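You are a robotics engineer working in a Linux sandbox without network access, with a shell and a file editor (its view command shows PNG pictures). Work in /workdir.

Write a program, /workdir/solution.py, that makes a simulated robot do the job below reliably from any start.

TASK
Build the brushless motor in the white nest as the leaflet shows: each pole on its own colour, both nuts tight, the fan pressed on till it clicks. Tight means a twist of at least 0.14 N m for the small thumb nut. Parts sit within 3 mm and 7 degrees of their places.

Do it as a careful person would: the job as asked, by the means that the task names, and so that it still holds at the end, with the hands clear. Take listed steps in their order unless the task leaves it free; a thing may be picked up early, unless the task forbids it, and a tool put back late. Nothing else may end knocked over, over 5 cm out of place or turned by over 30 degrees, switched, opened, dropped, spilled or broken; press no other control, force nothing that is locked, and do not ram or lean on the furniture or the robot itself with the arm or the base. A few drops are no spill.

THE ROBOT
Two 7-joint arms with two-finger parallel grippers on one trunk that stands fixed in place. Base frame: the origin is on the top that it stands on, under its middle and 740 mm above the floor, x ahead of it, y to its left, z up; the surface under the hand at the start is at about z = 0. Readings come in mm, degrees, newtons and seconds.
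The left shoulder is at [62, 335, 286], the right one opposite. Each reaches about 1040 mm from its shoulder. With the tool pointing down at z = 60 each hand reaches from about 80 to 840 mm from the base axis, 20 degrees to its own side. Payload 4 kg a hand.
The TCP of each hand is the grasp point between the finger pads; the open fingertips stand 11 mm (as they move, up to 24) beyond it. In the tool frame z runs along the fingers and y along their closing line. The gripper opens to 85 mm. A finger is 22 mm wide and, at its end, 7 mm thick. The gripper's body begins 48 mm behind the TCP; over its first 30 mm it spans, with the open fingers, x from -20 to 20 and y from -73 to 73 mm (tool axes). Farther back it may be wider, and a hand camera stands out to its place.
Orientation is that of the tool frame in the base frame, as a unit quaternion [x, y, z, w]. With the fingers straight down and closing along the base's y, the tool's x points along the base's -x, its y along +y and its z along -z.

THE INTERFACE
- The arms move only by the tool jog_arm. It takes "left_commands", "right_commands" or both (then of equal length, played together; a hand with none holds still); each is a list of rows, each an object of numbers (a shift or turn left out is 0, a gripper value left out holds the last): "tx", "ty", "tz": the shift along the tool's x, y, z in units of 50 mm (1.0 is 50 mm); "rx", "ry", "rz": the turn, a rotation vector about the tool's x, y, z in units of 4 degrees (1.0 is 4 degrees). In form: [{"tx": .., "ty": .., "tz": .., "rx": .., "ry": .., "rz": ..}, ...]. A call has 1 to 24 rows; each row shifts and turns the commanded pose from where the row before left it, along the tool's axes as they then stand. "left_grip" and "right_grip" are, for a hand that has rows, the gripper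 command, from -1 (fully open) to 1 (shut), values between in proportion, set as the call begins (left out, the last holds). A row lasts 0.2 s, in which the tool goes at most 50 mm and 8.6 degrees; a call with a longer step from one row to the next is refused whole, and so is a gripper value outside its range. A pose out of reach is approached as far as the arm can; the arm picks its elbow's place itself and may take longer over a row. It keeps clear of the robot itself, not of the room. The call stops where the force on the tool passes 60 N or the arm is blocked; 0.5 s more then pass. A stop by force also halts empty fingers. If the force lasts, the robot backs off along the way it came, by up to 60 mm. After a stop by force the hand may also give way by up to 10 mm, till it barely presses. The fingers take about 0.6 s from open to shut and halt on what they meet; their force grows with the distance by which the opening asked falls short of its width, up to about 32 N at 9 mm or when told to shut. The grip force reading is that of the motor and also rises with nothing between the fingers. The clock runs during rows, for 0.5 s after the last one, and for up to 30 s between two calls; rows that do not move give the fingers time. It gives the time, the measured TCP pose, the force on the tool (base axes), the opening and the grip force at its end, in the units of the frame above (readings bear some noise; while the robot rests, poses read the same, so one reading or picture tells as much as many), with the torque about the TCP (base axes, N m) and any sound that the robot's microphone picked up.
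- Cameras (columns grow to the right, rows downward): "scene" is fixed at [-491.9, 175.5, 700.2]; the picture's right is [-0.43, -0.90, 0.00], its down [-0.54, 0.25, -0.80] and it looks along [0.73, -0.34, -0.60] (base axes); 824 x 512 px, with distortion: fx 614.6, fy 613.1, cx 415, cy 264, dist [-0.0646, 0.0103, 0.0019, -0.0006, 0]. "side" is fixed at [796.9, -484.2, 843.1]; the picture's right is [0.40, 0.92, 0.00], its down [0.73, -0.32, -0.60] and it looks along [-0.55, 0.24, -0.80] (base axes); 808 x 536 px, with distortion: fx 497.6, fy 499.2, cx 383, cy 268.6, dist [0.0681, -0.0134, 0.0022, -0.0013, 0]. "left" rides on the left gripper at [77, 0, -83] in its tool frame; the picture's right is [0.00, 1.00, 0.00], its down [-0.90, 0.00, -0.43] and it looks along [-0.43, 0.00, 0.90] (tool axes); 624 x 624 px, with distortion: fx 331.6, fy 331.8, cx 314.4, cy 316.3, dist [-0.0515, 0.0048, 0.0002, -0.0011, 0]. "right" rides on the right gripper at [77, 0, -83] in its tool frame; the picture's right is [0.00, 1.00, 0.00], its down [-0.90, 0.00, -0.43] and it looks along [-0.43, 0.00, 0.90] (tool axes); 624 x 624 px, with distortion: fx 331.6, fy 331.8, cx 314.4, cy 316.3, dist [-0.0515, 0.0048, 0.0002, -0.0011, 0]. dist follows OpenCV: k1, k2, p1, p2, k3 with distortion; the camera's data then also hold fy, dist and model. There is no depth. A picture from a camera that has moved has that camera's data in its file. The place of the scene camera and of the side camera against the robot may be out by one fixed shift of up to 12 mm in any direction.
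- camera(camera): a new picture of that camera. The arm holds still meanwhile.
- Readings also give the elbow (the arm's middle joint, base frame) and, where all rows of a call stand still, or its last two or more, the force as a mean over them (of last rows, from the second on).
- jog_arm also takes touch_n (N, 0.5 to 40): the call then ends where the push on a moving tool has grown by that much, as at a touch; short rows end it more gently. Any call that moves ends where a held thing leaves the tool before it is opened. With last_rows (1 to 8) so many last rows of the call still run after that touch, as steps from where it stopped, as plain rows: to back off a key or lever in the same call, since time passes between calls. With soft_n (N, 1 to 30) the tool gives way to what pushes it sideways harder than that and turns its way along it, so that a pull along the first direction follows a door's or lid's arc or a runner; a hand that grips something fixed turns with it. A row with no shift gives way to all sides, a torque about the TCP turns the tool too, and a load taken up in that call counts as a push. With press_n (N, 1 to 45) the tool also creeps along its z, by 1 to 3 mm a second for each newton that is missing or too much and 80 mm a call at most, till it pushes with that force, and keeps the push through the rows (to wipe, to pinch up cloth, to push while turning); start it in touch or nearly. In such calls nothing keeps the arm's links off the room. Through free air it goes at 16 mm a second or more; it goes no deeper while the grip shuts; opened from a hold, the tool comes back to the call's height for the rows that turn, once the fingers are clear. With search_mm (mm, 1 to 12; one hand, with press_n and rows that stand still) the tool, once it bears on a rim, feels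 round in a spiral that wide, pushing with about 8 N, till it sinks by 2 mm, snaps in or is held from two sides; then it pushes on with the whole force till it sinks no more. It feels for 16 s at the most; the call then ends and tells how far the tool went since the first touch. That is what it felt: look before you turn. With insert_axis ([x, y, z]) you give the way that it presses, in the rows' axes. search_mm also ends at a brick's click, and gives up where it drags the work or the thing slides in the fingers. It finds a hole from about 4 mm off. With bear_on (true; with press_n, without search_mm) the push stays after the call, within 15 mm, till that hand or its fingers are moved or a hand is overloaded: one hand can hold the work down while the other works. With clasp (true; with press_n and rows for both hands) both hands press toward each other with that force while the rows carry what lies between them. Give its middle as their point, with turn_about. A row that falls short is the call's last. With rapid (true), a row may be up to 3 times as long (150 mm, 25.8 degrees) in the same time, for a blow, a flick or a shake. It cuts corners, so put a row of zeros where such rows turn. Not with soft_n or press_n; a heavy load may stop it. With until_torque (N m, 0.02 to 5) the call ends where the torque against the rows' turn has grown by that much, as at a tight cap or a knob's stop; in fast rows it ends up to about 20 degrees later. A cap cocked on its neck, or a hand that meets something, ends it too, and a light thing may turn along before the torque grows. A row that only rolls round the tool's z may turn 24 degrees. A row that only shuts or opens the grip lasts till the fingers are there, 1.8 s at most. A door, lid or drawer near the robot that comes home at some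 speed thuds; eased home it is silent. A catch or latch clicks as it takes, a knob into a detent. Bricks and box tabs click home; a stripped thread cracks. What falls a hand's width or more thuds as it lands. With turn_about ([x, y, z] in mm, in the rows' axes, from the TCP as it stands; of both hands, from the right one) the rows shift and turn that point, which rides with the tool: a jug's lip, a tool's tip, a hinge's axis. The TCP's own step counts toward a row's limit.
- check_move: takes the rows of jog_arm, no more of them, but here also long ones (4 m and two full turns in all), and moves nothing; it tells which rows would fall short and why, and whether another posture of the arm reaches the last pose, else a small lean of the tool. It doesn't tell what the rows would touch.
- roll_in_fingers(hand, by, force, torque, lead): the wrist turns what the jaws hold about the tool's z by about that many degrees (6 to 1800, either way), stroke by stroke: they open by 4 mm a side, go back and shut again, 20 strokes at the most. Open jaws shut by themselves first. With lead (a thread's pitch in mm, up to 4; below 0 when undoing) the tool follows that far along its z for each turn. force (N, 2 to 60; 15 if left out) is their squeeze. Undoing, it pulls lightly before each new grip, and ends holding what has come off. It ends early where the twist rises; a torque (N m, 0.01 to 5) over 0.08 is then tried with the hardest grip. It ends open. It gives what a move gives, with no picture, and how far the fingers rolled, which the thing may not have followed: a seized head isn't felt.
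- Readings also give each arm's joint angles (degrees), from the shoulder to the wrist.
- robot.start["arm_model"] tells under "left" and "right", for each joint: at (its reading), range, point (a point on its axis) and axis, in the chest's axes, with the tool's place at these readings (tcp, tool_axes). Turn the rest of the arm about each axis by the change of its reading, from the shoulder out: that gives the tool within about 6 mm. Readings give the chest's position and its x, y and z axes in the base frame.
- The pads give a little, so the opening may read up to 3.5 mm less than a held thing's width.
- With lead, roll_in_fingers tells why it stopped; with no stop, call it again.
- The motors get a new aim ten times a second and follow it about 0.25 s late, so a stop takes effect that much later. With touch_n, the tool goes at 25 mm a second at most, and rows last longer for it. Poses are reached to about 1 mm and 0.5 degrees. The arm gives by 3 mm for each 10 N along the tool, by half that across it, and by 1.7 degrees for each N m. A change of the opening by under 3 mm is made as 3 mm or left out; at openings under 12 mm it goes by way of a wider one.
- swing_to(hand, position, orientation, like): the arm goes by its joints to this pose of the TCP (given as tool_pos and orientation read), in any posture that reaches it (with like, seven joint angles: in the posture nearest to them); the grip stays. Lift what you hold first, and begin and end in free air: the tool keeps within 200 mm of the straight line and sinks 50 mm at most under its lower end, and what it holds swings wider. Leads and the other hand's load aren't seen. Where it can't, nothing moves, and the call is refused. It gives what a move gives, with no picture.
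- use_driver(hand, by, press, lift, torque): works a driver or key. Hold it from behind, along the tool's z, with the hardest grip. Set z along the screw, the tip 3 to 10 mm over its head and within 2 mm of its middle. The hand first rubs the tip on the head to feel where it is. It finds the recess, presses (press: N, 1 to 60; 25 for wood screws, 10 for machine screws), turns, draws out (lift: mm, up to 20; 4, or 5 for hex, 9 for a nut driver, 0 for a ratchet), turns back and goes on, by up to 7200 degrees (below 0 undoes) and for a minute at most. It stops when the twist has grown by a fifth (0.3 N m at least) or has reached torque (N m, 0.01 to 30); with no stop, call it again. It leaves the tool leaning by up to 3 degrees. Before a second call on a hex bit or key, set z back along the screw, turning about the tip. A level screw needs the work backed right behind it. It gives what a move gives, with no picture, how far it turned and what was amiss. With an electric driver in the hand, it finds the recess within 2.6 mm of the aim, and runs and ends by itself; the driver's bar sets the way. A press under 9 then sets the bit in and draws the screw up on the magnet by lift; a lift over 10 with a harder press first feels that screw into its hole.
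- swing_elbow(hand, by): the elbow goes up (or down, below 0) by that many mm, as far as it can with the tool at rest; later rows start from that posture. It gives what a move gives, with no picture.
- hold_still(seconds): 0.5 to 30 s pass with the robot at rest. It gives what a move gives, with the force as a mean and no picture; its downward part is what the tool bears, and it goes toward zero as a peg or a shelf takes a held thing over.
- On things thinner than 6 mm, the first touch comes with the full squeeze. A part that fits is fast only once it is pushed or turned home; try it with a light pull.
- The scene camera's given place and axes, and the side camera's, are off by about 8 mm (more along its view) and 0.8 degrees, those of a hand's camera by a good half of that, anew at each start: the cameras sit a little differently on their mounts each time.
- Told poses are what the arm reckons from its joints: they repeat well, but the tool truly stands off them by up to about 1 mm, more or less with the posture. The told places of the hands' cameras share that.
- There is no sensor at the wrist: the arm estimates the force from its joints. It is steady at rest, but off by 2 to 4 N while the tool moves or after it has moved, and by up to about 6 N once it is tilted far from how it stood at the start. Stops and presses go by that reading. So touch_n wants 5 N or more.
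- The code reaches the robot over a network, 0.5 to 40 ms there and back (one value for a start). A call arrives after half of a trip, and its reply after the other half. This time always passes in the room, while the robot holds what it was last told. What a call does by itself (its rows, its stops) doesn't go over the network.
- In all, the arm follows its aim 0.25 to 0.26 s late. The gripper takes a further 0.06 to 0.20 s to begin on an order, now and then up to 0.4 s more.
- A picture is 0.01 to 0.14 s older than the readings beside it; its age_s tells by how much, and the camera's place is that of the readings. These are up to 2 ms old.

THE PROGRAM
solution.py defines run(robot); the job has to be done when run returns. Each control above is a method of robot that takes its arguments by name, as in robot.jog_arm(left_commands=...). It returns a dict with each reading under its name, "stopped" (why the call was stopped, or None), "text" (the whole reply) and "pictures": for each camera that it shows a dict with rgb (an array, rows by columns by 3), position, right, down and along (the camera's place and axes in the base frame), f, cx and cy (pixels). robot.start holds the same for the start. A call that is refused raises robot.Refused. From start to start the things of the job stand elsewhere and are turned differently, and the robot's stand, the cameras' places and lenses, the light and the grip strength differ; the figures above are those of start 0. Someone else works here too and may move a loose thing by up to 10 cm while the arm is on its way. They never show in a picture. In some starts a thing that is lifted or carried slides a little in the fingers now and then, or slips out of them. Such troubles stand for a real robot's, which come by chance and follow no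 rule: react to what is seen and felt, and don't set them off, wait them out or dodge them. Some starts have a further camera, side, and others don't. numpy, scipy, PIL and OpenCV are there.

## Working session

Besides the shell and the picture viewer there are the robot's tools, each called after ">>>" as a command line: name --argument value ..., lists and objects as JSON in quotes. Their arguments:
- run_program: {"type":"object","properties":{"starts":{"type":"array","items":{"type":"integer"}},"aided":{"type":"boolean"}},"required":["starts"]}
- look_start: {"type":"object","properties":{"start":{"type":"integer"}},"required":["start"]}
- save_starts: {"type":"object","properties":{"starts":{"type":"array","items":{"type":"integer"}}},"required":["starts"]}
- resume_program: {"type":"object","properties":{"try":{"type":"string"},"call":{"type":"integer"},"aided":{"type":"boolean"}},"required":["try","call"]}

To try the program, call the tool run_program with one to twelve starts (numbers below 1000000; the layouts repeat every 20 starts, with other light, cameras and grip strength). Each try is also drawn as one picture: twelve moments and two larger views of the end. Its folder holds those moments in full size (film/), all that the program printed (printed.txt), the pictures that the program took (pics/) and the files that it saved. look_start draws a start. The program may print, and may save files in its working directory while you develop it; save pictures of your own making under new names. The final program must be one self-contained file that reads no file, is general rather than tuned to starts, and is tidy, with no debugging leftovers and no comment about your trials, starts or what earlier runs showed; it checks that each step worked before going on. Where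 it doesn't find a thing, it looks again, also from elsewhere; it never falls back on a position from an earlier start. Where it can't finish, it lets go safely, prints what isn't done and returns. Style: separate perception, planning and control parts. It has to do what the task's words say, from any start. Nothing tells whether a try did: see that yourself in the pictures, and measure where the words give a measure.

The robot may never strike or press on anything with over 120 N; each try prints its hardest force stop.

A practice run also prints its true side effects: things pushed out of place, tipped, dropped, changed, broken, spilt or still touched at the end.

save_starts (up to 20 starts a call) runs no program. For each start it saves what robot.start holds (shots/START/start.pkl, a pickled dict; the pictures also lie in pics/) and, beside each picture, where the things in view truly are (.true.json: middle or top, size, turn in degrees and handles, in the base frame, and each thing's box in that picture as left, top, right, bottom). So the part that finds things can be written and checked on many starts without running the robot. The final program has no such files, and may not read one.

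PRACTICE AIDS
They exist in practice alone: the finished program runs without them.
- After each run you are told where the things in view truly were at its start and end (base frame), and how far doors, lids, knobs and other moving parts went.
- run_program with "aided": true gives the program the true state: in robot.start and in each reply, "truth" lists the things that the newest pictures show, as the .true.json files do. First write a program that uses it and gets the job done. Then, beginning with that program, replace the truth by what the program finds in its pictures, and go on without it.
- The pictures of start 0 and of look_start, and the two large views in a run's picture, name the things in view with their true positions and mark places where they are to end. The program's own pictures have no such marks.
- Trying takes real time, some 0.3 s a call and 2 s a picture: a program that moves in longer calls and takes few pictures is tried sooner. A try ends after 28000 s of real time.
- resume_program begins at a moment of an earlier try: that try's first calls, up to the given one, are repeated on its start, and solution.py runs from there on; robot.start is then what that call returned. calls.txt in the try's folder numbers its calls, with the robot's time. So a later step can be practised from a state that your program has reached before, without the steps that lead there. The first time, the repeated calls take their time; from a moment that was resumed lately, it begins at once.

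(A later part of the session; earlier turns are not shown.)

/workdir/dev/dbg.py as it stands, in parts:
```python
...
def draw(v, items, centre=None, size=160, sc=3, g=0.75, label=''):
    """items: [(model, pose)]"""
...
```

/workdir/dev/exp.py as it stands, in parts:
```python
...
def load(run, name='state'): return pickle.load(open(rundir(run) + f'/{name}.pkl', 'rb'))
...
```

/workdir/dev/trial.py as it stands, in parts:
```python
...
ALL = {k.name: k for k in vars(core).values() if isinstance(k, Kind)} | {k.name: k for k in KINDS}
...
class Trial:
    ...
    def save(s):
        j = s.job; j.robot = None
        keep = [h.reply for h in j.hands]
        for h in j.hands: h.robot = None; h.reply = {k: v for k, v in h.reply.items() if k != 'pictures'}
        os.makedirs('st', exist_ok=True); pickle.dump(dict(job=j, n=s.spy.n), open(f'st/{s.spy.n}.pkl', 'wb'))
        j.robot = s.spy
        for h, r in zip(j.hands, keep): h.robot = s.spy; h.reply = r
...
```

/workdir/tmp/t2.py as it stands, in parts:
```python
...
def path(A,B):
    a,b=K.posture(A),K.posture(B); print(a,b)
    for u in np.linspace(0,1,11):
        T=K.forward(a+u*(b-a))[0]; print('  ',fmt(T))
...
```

```bash
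cd /workdir && cat src/a_base.py src/b_vision.py; cat dev/trial.py dev/dbg.py dev/sol_trial.py dev/build.py
```

```text
"""Builds the brushless motor in the white nest, step by step as the leaflet shows.

The file has five parts: geometry, perception, planning, control and the job itself.
Lengths are in mm and angles in degrees; places are in the robot's base frame.
"""
import contextlib
import copy
import functools
import heapq
import itertools

import cv2
import numpy as np
from scipy import ndimage
from scipy.spatial.transform import Rotation

# ======================================================================================
# Geometry: poses and simple shapes
# ======================================================================================

UP = np.array([0.0, 0.0, 1.0])


def vec(*values):
    return np.array(values, float)


def norm(v):
    return np.linalg.norm(v, axis=-1)


def wrap(angle, period=360.0):
    return (angle + period / 2) % period - period / 2


def bearing_of(v):
    return float(np.degrees(np.arctan2(v[1], v[0])))


def heading(angle):
    return vec(np.cos(np.radians(angle)), np.sin(np.radians(angle)), 0)


def rot(x=0.0, y=0.0, z=0.0):
    """The matrix of a rotation vector."""
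    return cv2.Rodrigues(np.radians(vec(x, y, z)))[0]


def rotvec(matrix):
    return Rotation.from_matrix(matrix).as_rotvec(degrees=True)


def squared_up(matrix):
    """The rotation nearest to a matrix of rounded numbers."""
    u, _, vt = np.linalg.svd(matrix)
    return u @ vt


class Pose:
    """A place and an orientation; `a @ b` chains poses, `a @ points` moves points."""

    def __init__(self, p=(0, 0, 0), R=None):
        self.p = np.array(p, float)
        self.R = np.eye(3) if R is None else R

    def __matmul__(self, other):
        if isinstance(other, Pose):
            return Pose(self @ other.p, self.R @ other.R)
        return np.asarray(other, float) @ self.R.T + self.p

    @property
    def inv(self):
        return Pose(-self.R.T @ self.p, self.R.T)

    @property
    def yaw(self):
        return bearing_of(self.R[:, 1]) - 90

    @property
    def tilt(self):
        return float(np.degrees(np.arccos(np.clip(self.R[2, 2], -1, 1))))

    def shifted(self, v):
        return Pose(self.p + v, self.R)

    def raised(self, dz):
        return self.shifted(dz * UP)

    def at_height(self, z):
        return self.raised(z - self.p[2])

    def turned(self, R, about):
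        return Pose(about + R @ (self.p - about), R @ self.R)


def upright(p, yaw=0.0):
    return Pose(p, rot(z=yaw))


def pointing_down(p, yaw, pitch=0.0):
    """A tool pose. The hand camera looks towards `yaw`; a positive pitch lifts the camera."""
    return Pose(p, rot(z=yaw) @ rot(y=pitch) @ np.diag([-1.0, 1.0, -1.0]))


def circle(r, z, x=0.0, n=48):
    a = np.arange(n) * 2 * np.pi / n
    return np.c_[x + r * np.cos(a), r * np.sin(a), np.full(n, float(z))]


def cylinder(r, z0, z1, x=0.0, n=48):
    return np.r_[circle(r, z0, x, n), circle(r, z1, x, n)]


def prism(outline, z0, z1):
    return np.array([(x, y, z) for z in (z0, z1) for x, y in outline], float)


def box(x0, x1, y0, y1, z0, z1):
    return prism(list(itertools.product((x0, x1), (y0, y1))), z0, z1)


def loft(*sections, step=8.0):
    """Points on the skin of a body whose sections are rectangles (z, x0, x1, y0, y1)."""
    points = []
    for first, last in itertools.pairwise(sections):
        for z, x0, x1, y0, y1 in np.linspace(first, last, int(abs(last[0] - first[0]) / step) + 2):
            xs, ys = (np.linspace(a, b, int((b - a) / step) + 2) for a, b in ((x0, x1), (y0, y1)))
            points += [(x, y, z) for x in xs for y in ys if x in (x0, x1) or y in (y0, y1) or z == sections[0][0]]
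    return np.array(points)


class Block:
    """A box with rounded upright edges; with neither length nor width it is a cylinder.

    `paint` tells the colours that it shows, where they can be relied on.
    """

    def __init__(self, radius, z0, z1, x=0.0, half=(0, 0), pose=Pose(), paint=0):
        self.radius, self.z0, self.z1, self.half, self.paint = radius, z0, z1, vec(*half), paint
        self.pose = pose @ Pose((x, 0, 0))

    def at(self, pose):
        return Block(self.radius, self.z0, self.z1, 0.0, self.half, pose @ self.pose, self.paint)

    def distance(self, points):
        q = (points - self.pose.p) @ self.pose.R
        beside = np.abs(q[..., :2]) - self.half
        beside = norm(np.maximum(beside, 0)) + np.minimum(beside.max(-1), 0) - self.radius
        above = np.maximum(self.z0 - q[..., 2], q[..., 2] - self.z1)
        return np.hypot(np.maximum(beside, 0), np.maximum(above, 0)) + np.minimum(np.maximum(beside, above), 0)

    @property
    def points(self):
        ring = circle(1.0, 0, n=16) @ rot(z=11.25).T
        ring = self.radius * ring[:, :2] + np.sign(ring[:, :2]) * self.half
        return self.pose @ np.array([(x, y, z) for z in np.linspace(self.z0, self.z1, 4) for x, y in ring])


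def distance_to(blocks, points):
    return np.min([block.distance(points) for block in blocks], 0)


# ======================================================================================
# Perception: cameras and the fitting of outlines
# ======================================================================================

CAMERA_PLACE = vec(77, 0, -83)
GREEN, BLACK, GREY, RED, COPPER, YELLOW, BLUE = (1 << bit for bit in range(7))


def fingertip(opening):
    """How far the fingertips stand beyond the TCP at this opening."""
    return float(np.interp(opening, (0, 12, 21, 32, 43, 54, 64, 75, 85),
                           (23.8, 24.1, 24.0, 23.2, 22.0, 20.2, 17.9, 14.6, 10.8)))


def finger_solids(opening):
    """Convex pieces that cover the gripper as its own camera sees it, in the tool frame."""
    tip, half = fingertip(opening), opening / 2
    solids = [box(-22, 22, -45, 45, -100, -46)]
    for side in (np.diag([1.0, 1, 1]), np.diag([1.0, -1, 1])):
        pad = np.r_[box(-11, 11, half, half + 7, tip - 39, tip - 3.5), box(-7, 7, half, half + 7, tip, tip)]
        bone = box(-8, 8, half + 6, half + 14, tip - 39, tip - 6)
        links = np.r_[box(-16, 16, half + 4, half + 33, tip - 58, tip - 39), box(-20, 20, 5, 76, -75, -60)]
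        solids += [pad @ side, bone @ side, links @ side]
    return solids


class Mount:
    """How a hand camera sits on its tool: as told, and as it truly does."""

    def __init__(self, told):
        self.told = told
        self.true = told


class View:
    """A picture from a hand camera, with the tool pose and the opening it was taken at."""

    def __init__(self, picture, mount, tool, opening):
        self.rgb = np.asarray(picture["rgb"])
        self.mount, self.tool, self.opening = mount, tool, opening
        self.lens = np.array([[picture["f"], 0, picture["cx"]],
                              [0, picture.get("fy", picture["f"]), picture["cy"]], [0, 0, 1]], float)
        self.dist = np.array(picture.get("dist", np.zeros(5)), float)
        self._clear = None

    @property
    def camera(self):
        return self.tool @ self.mount.true

    def project(self, points):
        """Pixels of points; what lies behind or far beside the camera lands outside the picture."""
        c = self.camera.inv @ points
        depth = np.maximum(c[..., 2], np.hypot(c[..., 0], c[..., 1]) / 3 + 1e-6)
        x, y = c[..., 0] / depth, c[..., 1] / depth
        k1, k2, p1, p2, k3 = self.dist
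        r2 = np.minimum(x * x + y * y, 2.5)
        gain = 1 + r2 * (k1 + r2 * (k2 + r2 * k3))
        x, y = (x * gain + 2 * p1 * x * y + p2 * (r2 + 2 * x * x),
                y * gain + p1 * (r2 + 2 * y * y) + 2 * p2 * x * y)
        return np.stack([self.lens[0, 0] * x + self.lens[0, 2], self.lens[1, 1] * y + self.lens[1, 2]], -1)

    def covered_by(self, solids, margin):
        """The mask of the pixels within `margin` of the given convex solids."""
        mask = np.zeros(self.rgb.shape[:2], np.uint8)
        for solid in solids:
            hull = cv2.convexHull(np.round(16 * self.project(solid)).astype(np.int32))
            cv2.fillConvexPoly(mask, hull, 1, shift=4)
        return cv2.dilate(mask, disc(margin)) > 0

    @property
    def clear(self):
        """The mask of the pixels that the gripper does not hide."""
        if self._clear is None or self._clear[0] is not self.mount.true:
            margin = 14 if self.mount.true is self.mount.told else 3
            mask = ~self.covered_by([self.tool @ s for s in finger_solids(self.opening)], margin)
            mask[:3], mask[-3:], mask[:, :3], mask[:, -3:] = False, False, False, False
            self._clear = (self.mount.true, mask)
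        return self._clear[1]

    def shows(self, points):
        return bool(np.all(mask_at(self.clear, self.project(points))))

    def paints(self):
        """The class of each pixel's colour."""
        hue, vividness, value = cv2.split(cv2.cvtColor(self.rgb.astype(np.float32) / 255, cv2.COLOR_RGB2HSV))
        return np.select([value < 0.21, vividness < 0.27, hue < 13, hue < 36, hue < 90, hue < 187, hue < 290],
                         [BLACK, GREY, RED, COPPER, YELLOW, GREEN, BLUE], RED).astype(np.uint8)

    def colours(self, pixels, method=cv2.INTER_LINEAR):
        """The colours at a two-dimensional array of pixels."""
        pixels = pixels.astype(np.float32)
        return cv2.remap(self.rgb.astype(np.float32), pixels[..., 0], pixels[..., 1], method)


def camera_pose(picture):
    return Pose(picture["position"], squared_up(np.c_[picture["right"], picture["down"], picture["along"]]))


def disc(radius):
    return cv2.getStructuringElement(cv2.MORPH_ELLIPSE, (2 * radius + 1, 2 * radius + 1))


def mask_at(mask, pixels):
    col = np.clip(np.round(pixels[..., 0]).astype(int), 0, mask.shape[1] - 1)
    row = np.clip(np.round(pixels[..., 1]).astype(int), 0, mask.shape[0] - 1)
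    return mask[row, col]


def tone(*weights):
    """A measure of colour that is a weighted sum of red, green and blue."""
    return lambda rgb: rgb @ np.array(weights, np.float32)


LIGHT, DARK = tone(1 / 3, 1 / 3, 1 / 3), tone(-1 / 3, -1 / 3, -1 / 3)
PALE, NOT_GREEN, WARM = tone(0.7, -0.2, 0.3), tone(0.7, -1.2, 0.5), tone(0.8, -0.8, 0)
HUES = {"red": tone(0.7, -0.5, -0.2), "yellow": tone(0.5, 0.2, -0.7), "blue": tone(-0.3, -0.5, 0.8)}


def vivid(rgb):
    return rgb.max(-1) - rgb.min(-1)


def dull(rgb):
    return -vivid(rgb)


class Outline:
    """The outline of a convex solid, inside which `measure` is higher than around it.

    `where` picks the stretches to use, from their points and the eye in the part's frame;
    `behind` lists solids of the same part that may hide them.
    """

    def __init__(self, solid, measure, where=None, behind=()):
        self.solid, self.measure, self.where, self.behind = solid, measure, where, list(behind)

    def samples(self, view, pose, step):
        """Points along the outline in the part's frame, and its outward normals in the picture."""
        pixels = view.project(pose @ self.solid)
        first = cv2.convexHull(pixels.astype(np.float32), returnPoints=False)[:, 0]
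        second = np.roll(first, -1)
        sides = pixels[second] - pixels[first]
        lengths = np.maximum(norm(sides), 1e-6)
        ends = np.r_[0, np.cumsum(lengths)]
        along = np.arange(step / 2, ends[-1], step)
        k = np.searchsorted(ends, along, "right") - 1
        share = ((along - ends[k]) / lengths[k])[:, None]
        eye = pose.inv @ view.camera.p
        a, b = self.solid[first[k]], self.solid[second[k]]
        near, far = norm(a - eye)[:, None], norm(b - eye)[:, None]
        points = a + (b - a) * share * near / (share * near + (1 - share) * far)
        normals = np.c_[sides[k, 1], -sides[k, 0]] / lengths[k, None]
        if np.sum((pixels[first[k]] - pixels.mean(0)) * normals) < 0:
            normals = -normals
        keep = np.ones(len(points), bool) if self.where is None else self.where(points, eye)
        if self.behind and keep.any():
            hidden = view.covered_by([pose @ s for s in self.behind], 1)
            keep &= ~mask_at(hidden, view.project(pose @ points))
        return points[keep], normals[keep]


def find_edges(view, pixels, normals, reach, measure):
    """How far along each normal the measure drops most steeply, and whether it clearly does."""
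    steps = np.arange(-reach - 1.5, reach + 1.51, 0.5)
    profile = measure(view.colours(pixels[:, None] + steps[None, :, None] * normals[:, None], cv2.INTER_CUBIC))
    drop = profile[:, :-4] + profile[:, 1:-3] - profile[:, 3:-1] - profile[:, 4:]
    steps = steps[2:-2]
    rows = np.arange(len(drop))
    k = np.argmax(drop[:, 1:-1] * np.exp(-0.5 * (steps[1:-1] / reach) ** 2), 1) + 1
    for _ in range(2):
        k = np.clip(k + (drop[rows, k + 1] > drop[rows, k]) - (drop[rows, k - 1] > drop[rows, k]), 1, len(steps) - 2)
    before, peak, after = drop[rows, k - 1], drop[rows, k], drop[rows, k + 1]
    offsets = steps[k] + 0.25 * (before - after) / np.minimum(before - 2 * peak + after, -1e-3)
    return offsets, (peak > 14) & (peak >= before) & (peak >= after)


def match_outlines(model, pose, view, reach, hiders, step):
    """Model points with their normals, the edges found for them, and how many were sought."""
    usable = view.clear & ~view.covered_by(hiders, 2) if len(hiders) else view.clear
    found, sought = [(np.zeros((0, 3)), np.zeros((0, 2)), np.zeros((0, 2)))], 0
    for outline in model:
        points, normals = outline.samples(view, pose, step)
        pixels = view.project(pose @ points)
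        keep = mask_at(usable, pixels)
        if keep.any():
            points, normals, pixels = points[keep], normals[keep], pixels[keep]
            offsets, good = find_edges(view, pixels, normals, reach, outline.measure)
            found.append((points[good], normals[good], (pixels + offsets[:, None] * normals)[good]))
            sought += len(points)
    return *(np.concatenate(column) for column in zip(*found)), sought


class Fit:
    """A fitted pose, the share of the model's outlines seen there, and their length in pixels."""

    def __init__(self, pose, score, length):
        self.pose, self.score, self.length = pose, score, length


ON_LEVEL = (10, 10, 0, 0, 0, 20)
FREE = (10, 10, 10, 20, 20, 20)


def fit_pose(model, pose, views, freedom=ON_LEVEL, reaches=(6, 4, 2.5, 2), pivot=(0, 0, 0),
             axes=None, hiders=(), mount_freedom=(0,) * 6, step=1.5):
    """Moves a model till its outlines lie on the edges in the views.

    `freedom` tells how far the pose may be off along and about `axes` (the base's if left
    out), turning about `pivot` in the part's frame; `mount_freedom` does so for the camera.
    """
    axes = np.eye(3) if axes is None else axes
    spread = vec(*freedom, *mount_freedom)
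    free = spread > 0
    prior = np.diag(1 / spread[free] ** 2)
    moved, score, length = np.zeros(12), 0.0, 0.0
    for reach in reaches:
        centre = pose @ pivot
        slopes, errors, sought = [], [], 0
        for view in views:
            points, normals, edges, count = match_outlines(model, pose, view, reach, hiders, step)
            points = pose @ points
            pixels = view.project(points)
            g = np.stack([np.sum((view.project(points + 0.01 * e) - pixels) * normals, 1) / 0.01
                          for e in np.eye(3)], 1)
            slopes.append(np.c_[g @ axes, np.radians(np.cross(points - centre, g)) @ axes, -g @ view.tool.R,
                                -np.radians(np.cross(points - view.camera.p, g)) @ view.tool.R])
            errors.append(np.sum((pixels - edges) * normals, 1))
            sought += count
        slope, error = np.concatenate(slopes)[:, free], np.concatenate(errors)
        if len(error) < 8:
            return Fit(pose, 0.0, sought * step)
        change = np.zeros(free.sum())
        for scale in np.maximum(reach * vec(1, 0.6, 0.4, 0.3, 0.2, 0.2), 0.5):
            weight = (1 + ((error + slope @ change) / scale) ** 2) ** -1.5
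            change = -np.linalg.solve(slope.T @ (weight[:, None] * slope) + prior,
                                      slope.T @ (weight * error) + prior @ moved[free])
        score, length = float(np.sum(np.abs(error + slope @ change) < 0.9) / sought), sought * step
        delta = np.zeros(12)
        delta[free] = change
        moved += delta
        pose = pose.turned(rot(*(axes @ delta[3:6])), centre).shifted(axes @ delta[:3])
        if free[6:].any():
            mount = views[0].mount
            mount.true = Pose(mount.true.p + delta[6:9], rot(*delta[9:]) @ mount.true.R)
    return Fit(pose, score, length)


"""Runs core.Job with logs; the job itself never sees the truth."""
from dbg import *
import core, sys, re, time, copyreg, traceback
sys.path.insert(0, '/workdir/tmp')
ALL = {k.name: k for k in vars(core).values() if isinstance(k, Kind)} | {k.name: k for k in KINDS}
def kind_named(n): return ALL[n]
copyreg.pickle(Kind, lambda k: (kind_named, (k.name,)))
class Spy(Counter):
    t = 0
    def __getattr__(s, name):
        f = Counter.__getattr__(s, name)
        def call(**k):
            r = f(**k)
            if name != 'camera':
                s.t = r['time_s']
                side = k.get('hand') or ('left' if 'left_commands' in k else 'right')
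                opts = {a: (round(v, 2) if isinstance(v, float) else v) for a, v in k.items() if not a.endswith('commands') and a not in ('hand', 'position', 'orientation', 'like')}
                line = f"{s.n} {name[:5]} {side[0]} {opts or ''} at {np.array(r[side + '_tool_pos'])} F {np.array(r[side + '_wrist_force'])} w {r[side + '_gripper_width']} t {r['time_s']} {(r['stopped'] or '')[:90]} {r.get('heard') or ''}"
                with open('moves.txt', 'a') as o: print(line, file=o)
                if r.get('heard') or (r['stopped'] and 'touch_n' not in k): log('  !', line[:260])
            return r
        return call
def near_truth(spy, thing):
    key = thing.kind.name.split(); c = [t for t in spy.truth or [] if key[-1] in t['name'] and (key[-1] not in ('pole', 'flange') or key[0] in t['name'])]
    return min(c, key=lambda t: norm(np.array(t['centre']) - thing.middle), default=None)
def vs_truth(spy, thing):
    t = near_truth(spy, thing)
    if t is None: return ''
    dy = wrap(t['yaw'] - thing.pose.yaw, thing.kind.period) if thing.kind.period >= 30 and thing.stands else 0
    return f"truth-est {(np.array(t['centre']) - thing.middle).round(1)} dyaw {dy:.0f} tilt {t['tilt']:.0f}"
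class Trial:
    def __init__(s, robot, state=None, cls=Job):
        s.spy = spy = Spy(robot); s.shots = []; s.fits = []; s.t0 = time.time()
        if state:
            st = pickle.load(open(state, 'rb')); s.job = st['job']; s.job.__class__ = cls; spy.n = st['n']; s.job.robot = spy
            for h in s.job.hands: h.robot = spy
        else: s.job = cls(spy)
        look = Hand.look
        def spy_look(h):
            v = look(h); v.n = spy.n; v.side = h.side; v.truth = spy.truth; s.shots.append(v); return v
        Hand.look = spy_look
        fit0 = core.fit_pose; s.quiet = 0
        def spy_fit(model, pose, views, *a, **k):
            f = fit0(model, pose, views, *a, **k)
            if not s.quiet and len(views) == 1:
                v = views[0]; name = ([q.name for q in ALL.values() if q.model is model] + ['model'])[0]
                who = sys._getframe(1).f_code.co_name
                s.fits.append(dict(n=v.n, name=name, who=who, start=pose, pose=f.pose, score=f.score, length=f.length, hiders=k.get('hiders', ())))
                if who != 'fit_thing' and who != '<listcomp>':
                    log(f'    {v.n} {who} {name}: {((f.pose.p - pose.p) @ upright((0,0,0), v.tool.yaw).R).round(1)} {wrap(f.pose.yaw - pose.yaw):.1f}deg s{f.score:.2f} l{f.length:.0f}')
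            return f
        core.fit_pose = spy_fit
        ft = core.fit_thing
        def spy_ft(thing, views, *a, **k):
            f = ft(thing, views, *a, **k)
            if not s.quiet: log(f'    {views[0].n} look {thing.kind.name}: {(f.pose.p - thing.pose.p).round(1)} {norm(rotvec(f.pose.R @ thing.pose.R.T)):.0f}deg s{f.score:.2f} l{f.length:.0f}', vs_truth(spy, Thing(thing.kind, f.pose)))
            return f
        core.fit_thing = spy_ft
        def wrap_method(owner, name, before=None, after=None, quiet=False):
            if not hasattr(owner, name): return
            f = getattr(owner, name)
            def g(*a, **k):
                if before: before(*a, **k)
                s.quiet += quiet
                try: r = f(*a, **k)
                finally: s.quiet -= quiet
                if after: after(r, *a, **k)
                return r
            setattr(owner, name, g)
        s.wrap = wrap_method
        wrap_method(Scene, 'find_parts', quiet=True, after=lambda r, sc, v: log('parts', spy.n, 'missing', [k.name for k in r], 'lying', [(t.kind.name, t.middle.round()) for t in sc.loose if not t.stands]))
        wrap_method(Scene, 'find_nest_and_leaflet', quiet=True)
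        wrap_method(Job, 'calibrate', after=lambda r, j, h, v: log('calib', h.side, h.nest.p.round(1), (h.mount.true.p - h.mount.told.p).round(1), len(r)))
        wrap_method(core, 'plan_carry', after=lambda p, *a: p and log(f"--- {spy.n} t{spy.t:.0f} {p.thing.kind.name} {p.hand.side[0]} {p.thing.middle.round()} " + ('' if p.seat else f'-> stop {p.pose.p.round()} tilt {p.pose.tilt:.0f} ') + f"pitch {p.grip.pitch} w{p.grip.pinch.width}/{p.grip.opening:.0f} c{p.cost:.0f}"))
        wrap_method(Job, 'carry', before=lambda j, seats: s.save())
        wrap_method(Job, 'recover', before=lambda j: (s.save(), log('RECOVER', spy.n)))
        wrap_method(Hand, 'close_on', after=lambda r, h, w: log(f'    {spy.n} width {h.opening}'))
        s.goal = None
        wrap_method(Job, 'lower', before=lambda j, h, seat, tool, *a: setattr(s, 'goal', tool), after=lambda *a: setattr(s, 'goal', None))
        wrap_method(Hand, 'feel_down', after=lambda r, h, *a, **k: log(f"    {spy.n} feel {'hit' if r else 'free'} {((h.pose.p - s.goal.p) @ upright((0,0,0), h.pose.yaw).R).round(1) if s.goal else h.pose.p} F{h.force.round()}"))
        wrap_method(Hand, 'push_to', after=lambda r, h, g, *a, **k: log(f"    {spy.n} pushed {(h.pose.p - g.p).round(1)} F{h.force.round()}"))
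        wrap_method(Hand, 'roll', after=lambda r, h, *a, **k: log(f"    {spy.n} roll z {h.pose.p[2]:.1f} {r[:60]}"))
        wrap_method(Job, 'check_seat', after=lambda r, j, h, part, *a: log('    seat', vs_truth(spy, part)))
        core.print = lambda *a: (log('PRINT', spy.n, *a), print(spy.n, *a))
    def save(s):
        j = s.job; j.robot = None
        keep = [h.reply for h in j.hands]
        for h in j.hands: h.robot = None; h.reply = {k: v for k, v in h.reply.items() if k != 'pictures'}
        os.makedirs('st', exist_ok=True); pickle.dump(dict(job=j, n=s.spy.n), open(f'st/{s.spy.n}.pkl', 'wb'))
        j.robot = s.spy
        for h, r in zip(j.hands, keep): h.robot = s.spy; h.reply = r
    def end(s):
        for v in s.shots: v._clear = None; v.__dict__.pop('paints', None)
        pickle.dump(dict(shots=s.shots, fits=s.fits), open('shots.pkl', 'wb'))
        log(f'END {s.spy.n} t{s.spy.t:.0f} real {time.time() - s.t0:.0f}')
    def go(s, f=None):
        try: (f or s.job.build)()
        except Exception: log(traceback.format_exc()); print('CRASH')
        s.end()
from core import *
import pickle, glob, os
np.set_printoptions(precision=2, suppress=True, linewidth=200)
def log(*a):
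    with open('log.txt', 'a') as f: print(*a, file=f)
def fmt(P): return f"{P.p} yaw {wrap(P.yaw):.1f} tilt {min(P.tilt,180-P.tilt):.2f}"
def draw(v, items, centre=None, size=160, sc=3, g=0.75, label=''):
    """items: [(model, pose)]"""
    c = items[0][1] @ [0, 0, 10] if centre is None else np.array(centre, float)
    u = np.round(v.project(c) - size // 2).astype(int)
    im = cv2.warpAffine(v.rgb, np.array([[sc, 0, -sc * u[0]], [0, sc, -sc * u[1]]], float), (int(size * sc),) * 2, flags=cv2.INTER_CUBIC)
    im = (255 * (im / 255.) ** g).astype(np.uint8)
    for model, pose in items:
        for o in model:
            P, n = o.samples(v, pose, 2.0); px = v.project(pose @ P); ok = mask_at(v.clear, px)
            for p in (px[ok] - u) * sc: cv2.circle(im, tuple(np.round(p * 16).astype(int)), 12, (255, 0, 255), -1, cv2.LINE_AA, 4)
    im = np.ascontiguousarray(im[::-1, ::-1])
    cv2.putText(im, label, (3, 14), 0, 0.5, (255, 255, 0), 1)
    return im
def tile(ims, cols):
    h = max(i.shape[0] for i in ims); w = max(i.shape[1] for i in ims)
    ims = [cv2.copyMakeBorder(i, 0, h - i.shape[0], 0, w - i.shape[1], 0) for i in ims]
    while len(ims) % cols: ims.append(np.zeros_like(ims[0]))
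    return np.vstack([np.hstack(ims[i:i + cols]) for i in range(0, len(ims), cols)])
def save(ims, cols, name='/workdir/tmp/a.png'): cv2.imwrite(name, tile(list(ims), min(cols, len(ims)))[..., ::-1])
def rundir(run): return sorted(glob.glob(f'/workdir/runs/{run}*'))[0]
class Counter:
    """wraps the robot: counts calls"""
    def __init__(s, robot, n=0): s.r, s.n, s.start, s.Refused, s.truth = robot, n, robot.start, robot.Refused, robot.start.get('truth')
    def __getattr__(s, name):
        f = getattr(s.r, name)
        def call(**k):
            s.n += 1
            r = f(**k)
            if r.get('truth'): s.truth = r['truth']
            return r
        return call
    def tr(s, name): return [(t['centre'], t['yaw'], t['tilt']) for t in s.truth if name in t['name']]
import sys
sys.path.insert(0, '/workdir/dev')
from trial import *
def run(robot):
    Trial(robot).go()
import glob, sys
src = ''.join(open(f).read() for f in sorted(glob.glob('/workdir/src/*.py')))
open('/workdir/dev/core.py', 'w').write(src.rstrip() + '\n')
if len(sys.argv) > 1 and sys.argv[1] == 'final':
    open('/workdir/solution.py', 'w').write(src.rstrip() + '\n')
```

```bash
cd /workdir && grep -n -i "roll\|thumb nut" runs/030_start84/log.txt | tail -30; grep -n "roll_" runs/030_start84/moves.txt | cut -c1-250; echo; grep -n "roll_" runs/030_start81/moves.txt | cut -c1-250; ls runs/030_start84/st runs/030_start84 | head -60
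```

```text
157:    505 roll z 125.6 
158:  ! 506 roll_ r {'by': 1800, 'lead': 0.8, 'torque': 0.2} at [300.8  85.7 126.1] F [ 2.4 -1.3 -0.4] w 29.7 t 1072.6 the twist at the wrist rose to the torque asked for 
159:    506 roll z 126.1 the twist at the wrist rose to the torque asked for
160:    508 check_seat thumb nut: [-0.5  0.2  0.1] -0.0deg s0.98 l132
162:PRINT 508 Trouble: no thumb nut was found that a hand can take
164:parts 548 missing ['thumb nut'] lying []
165:PRINT 548 Trouble: no thumb nut was found that a hand can take
167:parts 586 missing ['thumb nut'] lying []
168:PRINT 586 Trouble: no thumb nut was found that a hand can take
170:parts 625 missing ['thumb nut'] lying []
171:PRINT 625 Trouble: no thumb nut was found that a hand can take
173:parts 664 missing ['thumb nut'] lying []
174:PRINT 664 Trouble: no thumb nut was found that a hand can take
176:parts 702 missing ['thumb nut'] lying []
177:PRINT 702 Trouble: no thumb nut was found that a hand can take
179:parts 742 missing ['thumb nut'] lying []
180:PRINT 742 Trouble: no thumb nut was found that a hand can take
182:parts 780 missing ['thumb nut'] lying []
183:PRINT 780 Trouble: no thumb nut was found that a hand can take
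185:parts 820 missing ['thumb nut'] lying []
186:PRINT 820 Trouble: no thumb nut was found that a hand can take
188:parts 859 missing ['thumb nut'] lying []
189:PRINT 859 Trouble: no thumb nut was found that a hand can take
191:parts 897 missing ['thumb nut'] lying []
192:PRINT 897 Trouble: no thumb nut was found that a hand can take
194:parts 937 missing ['thumb nut'] lying []
195:PRINT 937 Trouble: no thumb nut was found that a hand can take
197:parts 975 missing ['thumb nut'] lying []
198:PRINT 975 Trouble: no thumb nut was found that a hand can take
200:PRINT 980 Not done: thumb nut, fan
359:441 roll_ l {'by': 1800, 'lead': 0.8, 'torque': 0.2} at [298.2  11.8 131.9] F [ 1.8 -0.9  0.8] w 30.7 t 720.7  
360:442 roll_ l {'by': 1800, 'lead': 0.8, 'torque': 0.2} at [297.9  12.3 135. ] F [ 0.1 -0.1  0.7] w 0.0 t 789.5 the grip shut on nothing 
361:443 roll_ l {'by': 1800, 'lead': 0.8, 'torque': 0.2} at [297.9  12.3 135. ] F [ 0.2 -0.2  0.5] w 0.0 t 791.6 the jaws are shut, and hold nothing 
362:444 roll_ l {'by': 1800, 'lead': 0.8, 'torque': 0.2} at [297.9  12.3 135. ] F [ 0.1 -0.1  0.5] w 0.0 t 793.6 the jaws are shut, and hold nothing 
363:445 roll_ l {'by': 1800, 'lead': 0.8, 'torque': 0.2} at [297.9  12.3 135. ] F [ 0.3 -0.1  0.6] w 0.0 t 795.6 the jaws are shut, and hold nothing 
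364:446 roll_ l {'by': 1800, 'lead': 0.8, 'torque': 0.2} at [297.9  12.3 135. ] F [ 0.1 -0.2  0.4] w 0.0 t 797.6 the jaws are shut, and hold nothing 
403:504 roll_ r {'by': 1800, 'lead': 0.8, 'torque': 0.2} at [299.1  85.7 127.5] F [1.2 0.1 0. ] w 30.7 t 964.1  
404:505 roll_ r {'by': 1800, 'lead': 0.8, 'torque': 0.2} at [300.1  85.1 125.6] F [ 1.4 -0.6  0.9] w 30.4 t 1034.9  
405:506 roll_ r {'by': 1800, 'lead': 0.8, 'torque': 0.2} at [300.8  85.7 126.1] F [ 2.4 -1.3 -0.4] w 29.7 t 1072.6 the twist at the wrist rose to the torque asked for 

420:539 roll_ l {'by': 1800, 'lead': 0.8, 'torque': 0.2} at [299.2 -86.4 127.1] F [-0.3  0.2  2. ] w 30.4 t 889.4  
421:540 roll_ l {'by': 1800, 'lead': 0.8, 'torque': 0.2} at [299.2 -86.1 126.5] F [ 0.2  0.5 -1.6] w 29.6 t 959.4  
422:541 roll_ l {'by': 1800, 'lead': 0.8, 'torque': 0.2} at [298.5 -85.4 126.4] F [ 0.2  1.1 -0.5] w 29.6 t 1006.4 the twist at the wrist rose to the torque asked for 
456:582 roll_ l {'by': 1800, 'lead': 0.8, 'torque': 0.2} at [300.1 -13.8 129.4] F [1.3 0.5 1.5] w 30.8 t 1122.0  
457:583 roll_ l {'by': 1800, 'lead': 0.8, 'torque': 0.2} at [299.3 -13.7 129.5] F [ 0.   0.7 -0.4] w 30.8 t 1192.0  
458:584 roll_ l {'by': 1800, 'lead': 0.8, 'torque': 0.2} at [299.3 -14.3 129.5] F [-1.3  3.2  0.1] w 30.4 t 1241.3 the twist at the wrist rose to the torque asked for 
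runs/030_start84:
calls.txt
film
film.png
log.txt
moves.txt
pics
printed.txt
shots.pkl
solution.py
st

runs/030_start84/st:
114.pkl
136.pkl
158.pkl
183.pkl
209.pkl
261.pkl
282.pkl
312.pkl
337.pkl
401.pkl
422.pkl
446.pkl
484.pkl
508.pkl
548.pkl
586.pkl
625.pkl
66.pkl
664.pkl
702.pkl
742.pkl
780.pkl
820.pkl
859.pkl
897.pkl
91.pkl
937.pkl
975.pkl
```

View /workdir/start0/pics/000_scene.png

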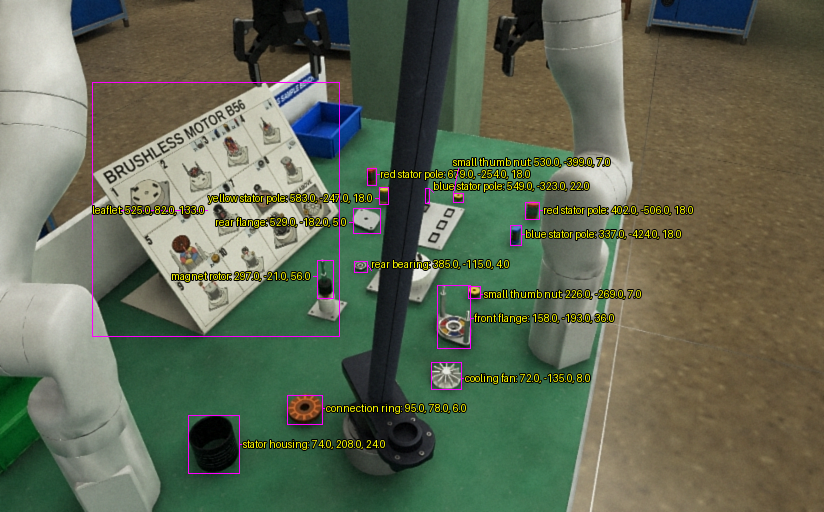

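```bash
cd /workdir && sed -n 342,362p runs/030_start84/moves.txt | cut -c1-200; echo; sed -n 392,408p runs/030_start84/moves.txt | cut -c1-200; echo; sed -n 410,425p runs/030_start81/moves.txt | cut -c1-200; sed -n 448,460p runs/030_start81/moves.txt | cut -c1-200; grep -n -A3 "roll_in" runs/030_start84/calls.txt | head -20 | cut -c1-400
```

```text
420 jog_a l {'left_grip': -0.46} at [298.8  48.1 111.8] F [ 1.  -0.8  1.4] w 62.7 t 623.1  
421 jog_a l  at [298.5  48.4 150.5] F [ 1.8  0.5 -0.4] w 62.7 t 624.2  
423 jog_a l {'left_grip': 0.15} at [298.5  48.4 150. ] F [ 1.8  0.5 -0.6] w 36.0 t 642.8  
424 jog_a l  at [298.8  49.6 210.4] F [ 1.1 -0.1  0.3] w 36.0 t 644.6  
425 swing l  at [176.3 -61.7  71.2] F [0.3 0.2 0.5] w 36.0 t 646.4  
427 jog_a l  at [175.7 -63.4  71.5] F [ 0.6  0.1 -0.2] w 36.0 t 647.2  
428 jog_a l {'touch_n': 8} at [176.2 -62.8  30.5] F [0.9 0.5 0. ] w 36.0 t 649.4  
429 jog_a l  at [176.2 -62.7  30.5] F [0.9 0.6 0.1] w 36.0 t 650.1  
430 jog_a l  at [176.3 -62.8  29.4] F [ 0.5 -1.   1.2] w 36.0 t 650.8  
431 jog_a l  at [175.7 -63.4  27.5] F [ 0.8 -0.2  1.4] w 36.0 t 651.5  
432 jog_a l {'left_grip': 0.86} at [175.8 -63.4  27.4] F [ 0.8 -0.2  1.4] w 20.1 t 652.6  
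434 jog_a l  at [175.5 -62.7  41.7] F [ 0.4 -0.1  0.5] w 20.1 t 653.4  
435 swing l  at [299.8  13.9 156.2] F [-0.1 -0.8 -0.3] w 20.1 t 655.5  
437 jog_a l  at [298.4  11.8 138.9] F [-0.5  1.1  0.5] w 20.1 t 656.2  
438 jog_a l  at [299.2  12.4 138.2] F [0.4 0.2 1. ] w 20.1 t 657.0  
439 jog_a l  at [298.8  11.9 136.9] F [-0.5  0.2 -0.4] w 20.1 t 657.7  
440 jog_a l {'touch_n': 6.0} at [299.4  11.5 129.2] F [ 0.8 -0.2  1.7] w 20.1 t 659.8 stopped in row 8 (left hand): the force on the tool changed by as much as was asked; the c 
441 roll_ l {'by': 1800, 'lead': 0.8, 'torque': 0.2} at [298.2  11.8 131.9] F [ 1.8 -0.9  0.8] w 30.7 t 720.7  
442 roll_ l {'by': 1800, 'lead': 0.8, 'torque': 0.2} at [297.9  12.3 135. ] F [ 0.1 -0.1  0.7] w 0.0 t 789.5 the grip shut on nothing 
443 roll_ l {'by': 1800, 'lead': 0.8, 'torque': 0.2} at [297.9  12.3 135. ] F [ 0.2 -0.2  0.5] w 0.0 t 791.6 the jaws are shut, and hold nothing 
444 roll_ l {'by': 1800, 'lead': 0.8, 'torque': 0.2} at [297.9  12.3 135. ] F [ 0.1 -0.1  0.5] w 0.0 t 793.6 the jaws are shut, and hold nothing 

491 jog_a r  at [191.5 105.6  30.6] F [1.2 0.  0.2] w 36.0 t 890.0  
492 jog_a r  at [191.6 105.6  28.6] F [1.7 0.  0.5] w 36.0 t 890.7  
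493 jog_a r  at [191.5 105.3  27.4] F [2.1 0.5 0.9] w 36.0 t 891.4  
494 jog_a r {'right_grip': 0.86} at [191.5 105.3  27.4] F [1.9 0.4 1. ] w 20.1 t 892.5  
496 jog_a r  at [191.  105.6  41.1] F [ 2.1 -0.4 -1. ] w 20.1 t 893.3  
497 swing r  at [299.9  86.9 186.6] F [ 2.1 -1.2 -0.6] w 20.1 t 896.2  
498 jog_a r  at [300.3  86.8 156.5] F [ 1.  -1.5  0.9] w 20.1 t 896.9  
500 jog_a r  at [299.3  86.5 138.4] F [ 0.6 -0.7  0.9] w 20.1 t 897.7  
501 jog_a r  at [299.7  86.  136.9] F [ 0.8 -1.   0.8] w 20.1 t 898.4  
502 jog_a r  at [299.9  86.  135.5] F [ 0.4 -0.9  0.7] w 20.1 t 899.2  
503 jog_a r {'touch_n': 6.0} at [299.8  86.3 129. ] F [ 0.9 -0.9  1.7] w 20.1 t 901.4 stopped in row 8 (right hand): the force on the tool changed by as much as was asked; the  
504 roll_ r {'by': 1800, 'lead': 0.8, 'torque': 0.2} at [299.1  85.7 127.5] F [1.2 0.1 0. ] w 30.7 t 964.1  
505 roll_ r {'by': 1800, 'lead': 0.8, 'torque': 0.2} at [300.1  85.1 125.6] F [ 1.4 -0.6  0.9] w 30.4 t 1034.9  
506 roll_ r {'by': 1800, 'lead': 0.8, 'torque': 0.2} at [300.8  85.7 126.1] F [ 2.4 -1.3 -0.4] w 29.7 t 1072.6 the twist at the wrist rose to the torque asked for 
507 jog_a r  at [300.6  85.2 150. ] F [ 1.8 -0.4 -1.8] w 29.7 t 1073.6  
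509 jog_a r  at [300.9  85.  149.8] F [ 1.6 -0.2 -1.7] w 29.7 t 1074.5  
510 jog_a r {'right_grip': 0.21} at [300.9  85.  149.8] F [ 1.7 -0.2 -1.7] w 33.7 t 1075.5  

527 jog_a l  at [ 134.5 -108.5   30.1] F [-0.6  1.2  0.6] w 35.9 t 818.2  
528 jog_a l  at [ 134.4 -108.6   27.9] F [-0.5  2.7  0.4] w 35.9 t 818.9  
529 jog_a l  at [ 134.3 -108.3   26.8] F [0.1 2.2 0. ] w 35.9 t 819.6  
530 jog_a l {'left_grip': 0.86} at [ 134.3 -108.3   26.7] F [0.1 2.3 0. ] w 19.9 t 820.7  
532 jog_a l  at [ 134.1 -107.9   40.5] F [ 0.8  0.6 -0.6] w 19.6 t 821.4  
533 swing l  at [300.1 -85.9 156.2] F [0.3 0.7 0.3] w 19.6 t 823.6  
535 jog_a l  at [298.9 -84.6 138.3] F [-0.1  1.2 -0.9] w 19.6 t 824.4  
536 jog_a l  at [299.7 -85.2 136.9] F [ 1.2  1.1 -0.6] w 19.6 t 825.0  
537 jog_a l  at [299.8 -85.3 135.7] F [ 0.5  1.6 -0.3] w 19.6 t 825.8  
538 jog_a l {'touch_n': 6.0} at [299.3 -85.3 128.5] F [0.5 3.  0.7] w 19.6 t 827.9 stopped in row 8 (left hand): the force on the tool changed by as much as was asked; the c 
539 roll_ l {'by': 1800, 'lead': 0.8, 'torque': 0.2} at [299.2 -86.4 127.1] F [-0.3  0.2  2. ] w 30.4 t 889.4  
540 roll_ l {'by': 1800, 'lead': 0.8, 'torque': 0.2} at [299.2 -86.1 126.5] F [ 0.2  0.5 -1.6] w 29.6 t 959.4  
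541 roll_ l {'by': 1800, 'lead': 0.8, 'torque': 0.2} at [298.5 -85.4 126.4] F [ 0.2  1.1 -0.5] w 29.6 t 1006.4 the twist at the wrist rose to the torque asked for 
542 jog_a l  at [298.5 -85.4 150.2] F [0.3 1.9 2. ] w 29.6 t 1007.3  
544 jog_a l {'left_grip': 0.15} at [298.5 -85.5 150.1] F [0.2 1.8 2.1] w 36.5 t 1018.7  
545 swing l  at [ 287.  -425.5   70.1] F [-0.8  0.6 -1.9] w 36.5 t 1022.3  
572 jog_a l  at [  69.2 -179.9   27.9] F [0.5 1.6 1. ] w 36.5 t 1054.2  
573 jog_a l {'left_grip': 0.86} at [  69.1 -179.8   27.9] F [0.5 1.6 1.1] w 19.9 t 1055.1  
575 jog_a l  at [  70.1 -179.6   40.7] F [-0.8  1.4 -0.8] w 19.9 t 1055.8  
576 swing l  at [299.1 -13.6 156.9] F [-1.6  1.6  1. ] w 19.9 t 1058.4  
578 jog_a l  at [298.2 -13.4 138.3] F [0.1 2.2 1.2] w 19.9 t 1059.2  
579 jog_a l  at [299.1 -14.1 137.2] F [0.2 2.1 1.7] w 19.9 t 1059.8  
580 jog_a l  at [298.3 -14.  136. ] F [0.6 0.3 0.1] w 19.9 t 1060.5  
581 jog_a l {'touch_n': 6.0} at [298.5 -13.8 129.9] F [0.1 0.5 2.1] w 19.9 t 1062.2 stopped in row 6 (left hand): the force on the tool changed by as much as was asked; the c 
582 roll_ l {'by': 1800, 'lead': 0.8, 'torque': 0.2} at [300.1 -13.8 129.4] F [1.3 0.5 1.5] w 30.8 t 1122.0  
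583 roll_ l {'by': 1800, 'lead': 0.8, 'torque': 0.2} at [299.3 -13.7 129.5] F [ 0.   0.7 -0.4] w 30.8 t 1192.0  
584 roll_ l {'by': 1800, 'lead': 0.8, 'torque': 0.2} at [299.3 -14.3 129.5] F [-1.3  3.2  0.1] w 30.4 t 1241.3 the twist at the wrist rose to the torque asked for 
585 jog_a l  at [299.5 -14.6 150. ] F [0.8 2.1 2.5] w 30.4 t 1242.2  
587 jog_a l {'left_grip': -0.41} at [299.4 -14.5 149.5] F [0.7 2.1 2.6] w 60.4 t 1250.1  
441:441 720.7 s roll_in_fingers
442:442 789.5 s roll_in_fingers
443:443 791.6 s roll_in_fingers
444:444 793.6 s roll_in_fingers
445:445 795.6 s roll_in_fingers
446:446 797.6 s roll_in_fingers
447-447 798.6 s jog_arm
448-448 799.5 s jog_arm
449-449 800.2 s jog_arm
--
504:504 964.1 s roll_in_fingers
505:505 1034.9 s roll_in_fingers
506:506 1072.6 s roll_in_fingers
507-507 1073.6 s jog_arm
508-508 1073.6 s camera
509-509 1074.5 s jog_arm
```

```bash
cd /workdir && cat > tmp/v1.py <<'EOF'
import sys; sys.path.insert(0,'/workdir/dev')
from trial import *
run=sys.argv[1]; who=sys.argv[2]
d=pickle.load(open(f'/workdir/runs/{run}/shots.pkl','rb'))
S={v.n:v for v in d['shots']}
ims=[]
for f in d['fits']:
    if f['who']==who:
        v=S[f['n']]
        ims.append(draw(v,[(ALL[f['name']].model,f['pose'])],size=200,sc=1.6,label=f"{f['n']} {f['name']} {f['score']:.2f} l{f['length']:.0f}"))
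save(ims[:20],5)
EOF
python3 tmp/v1.py 030_start81 check_seat
```

```text
(no output)
```

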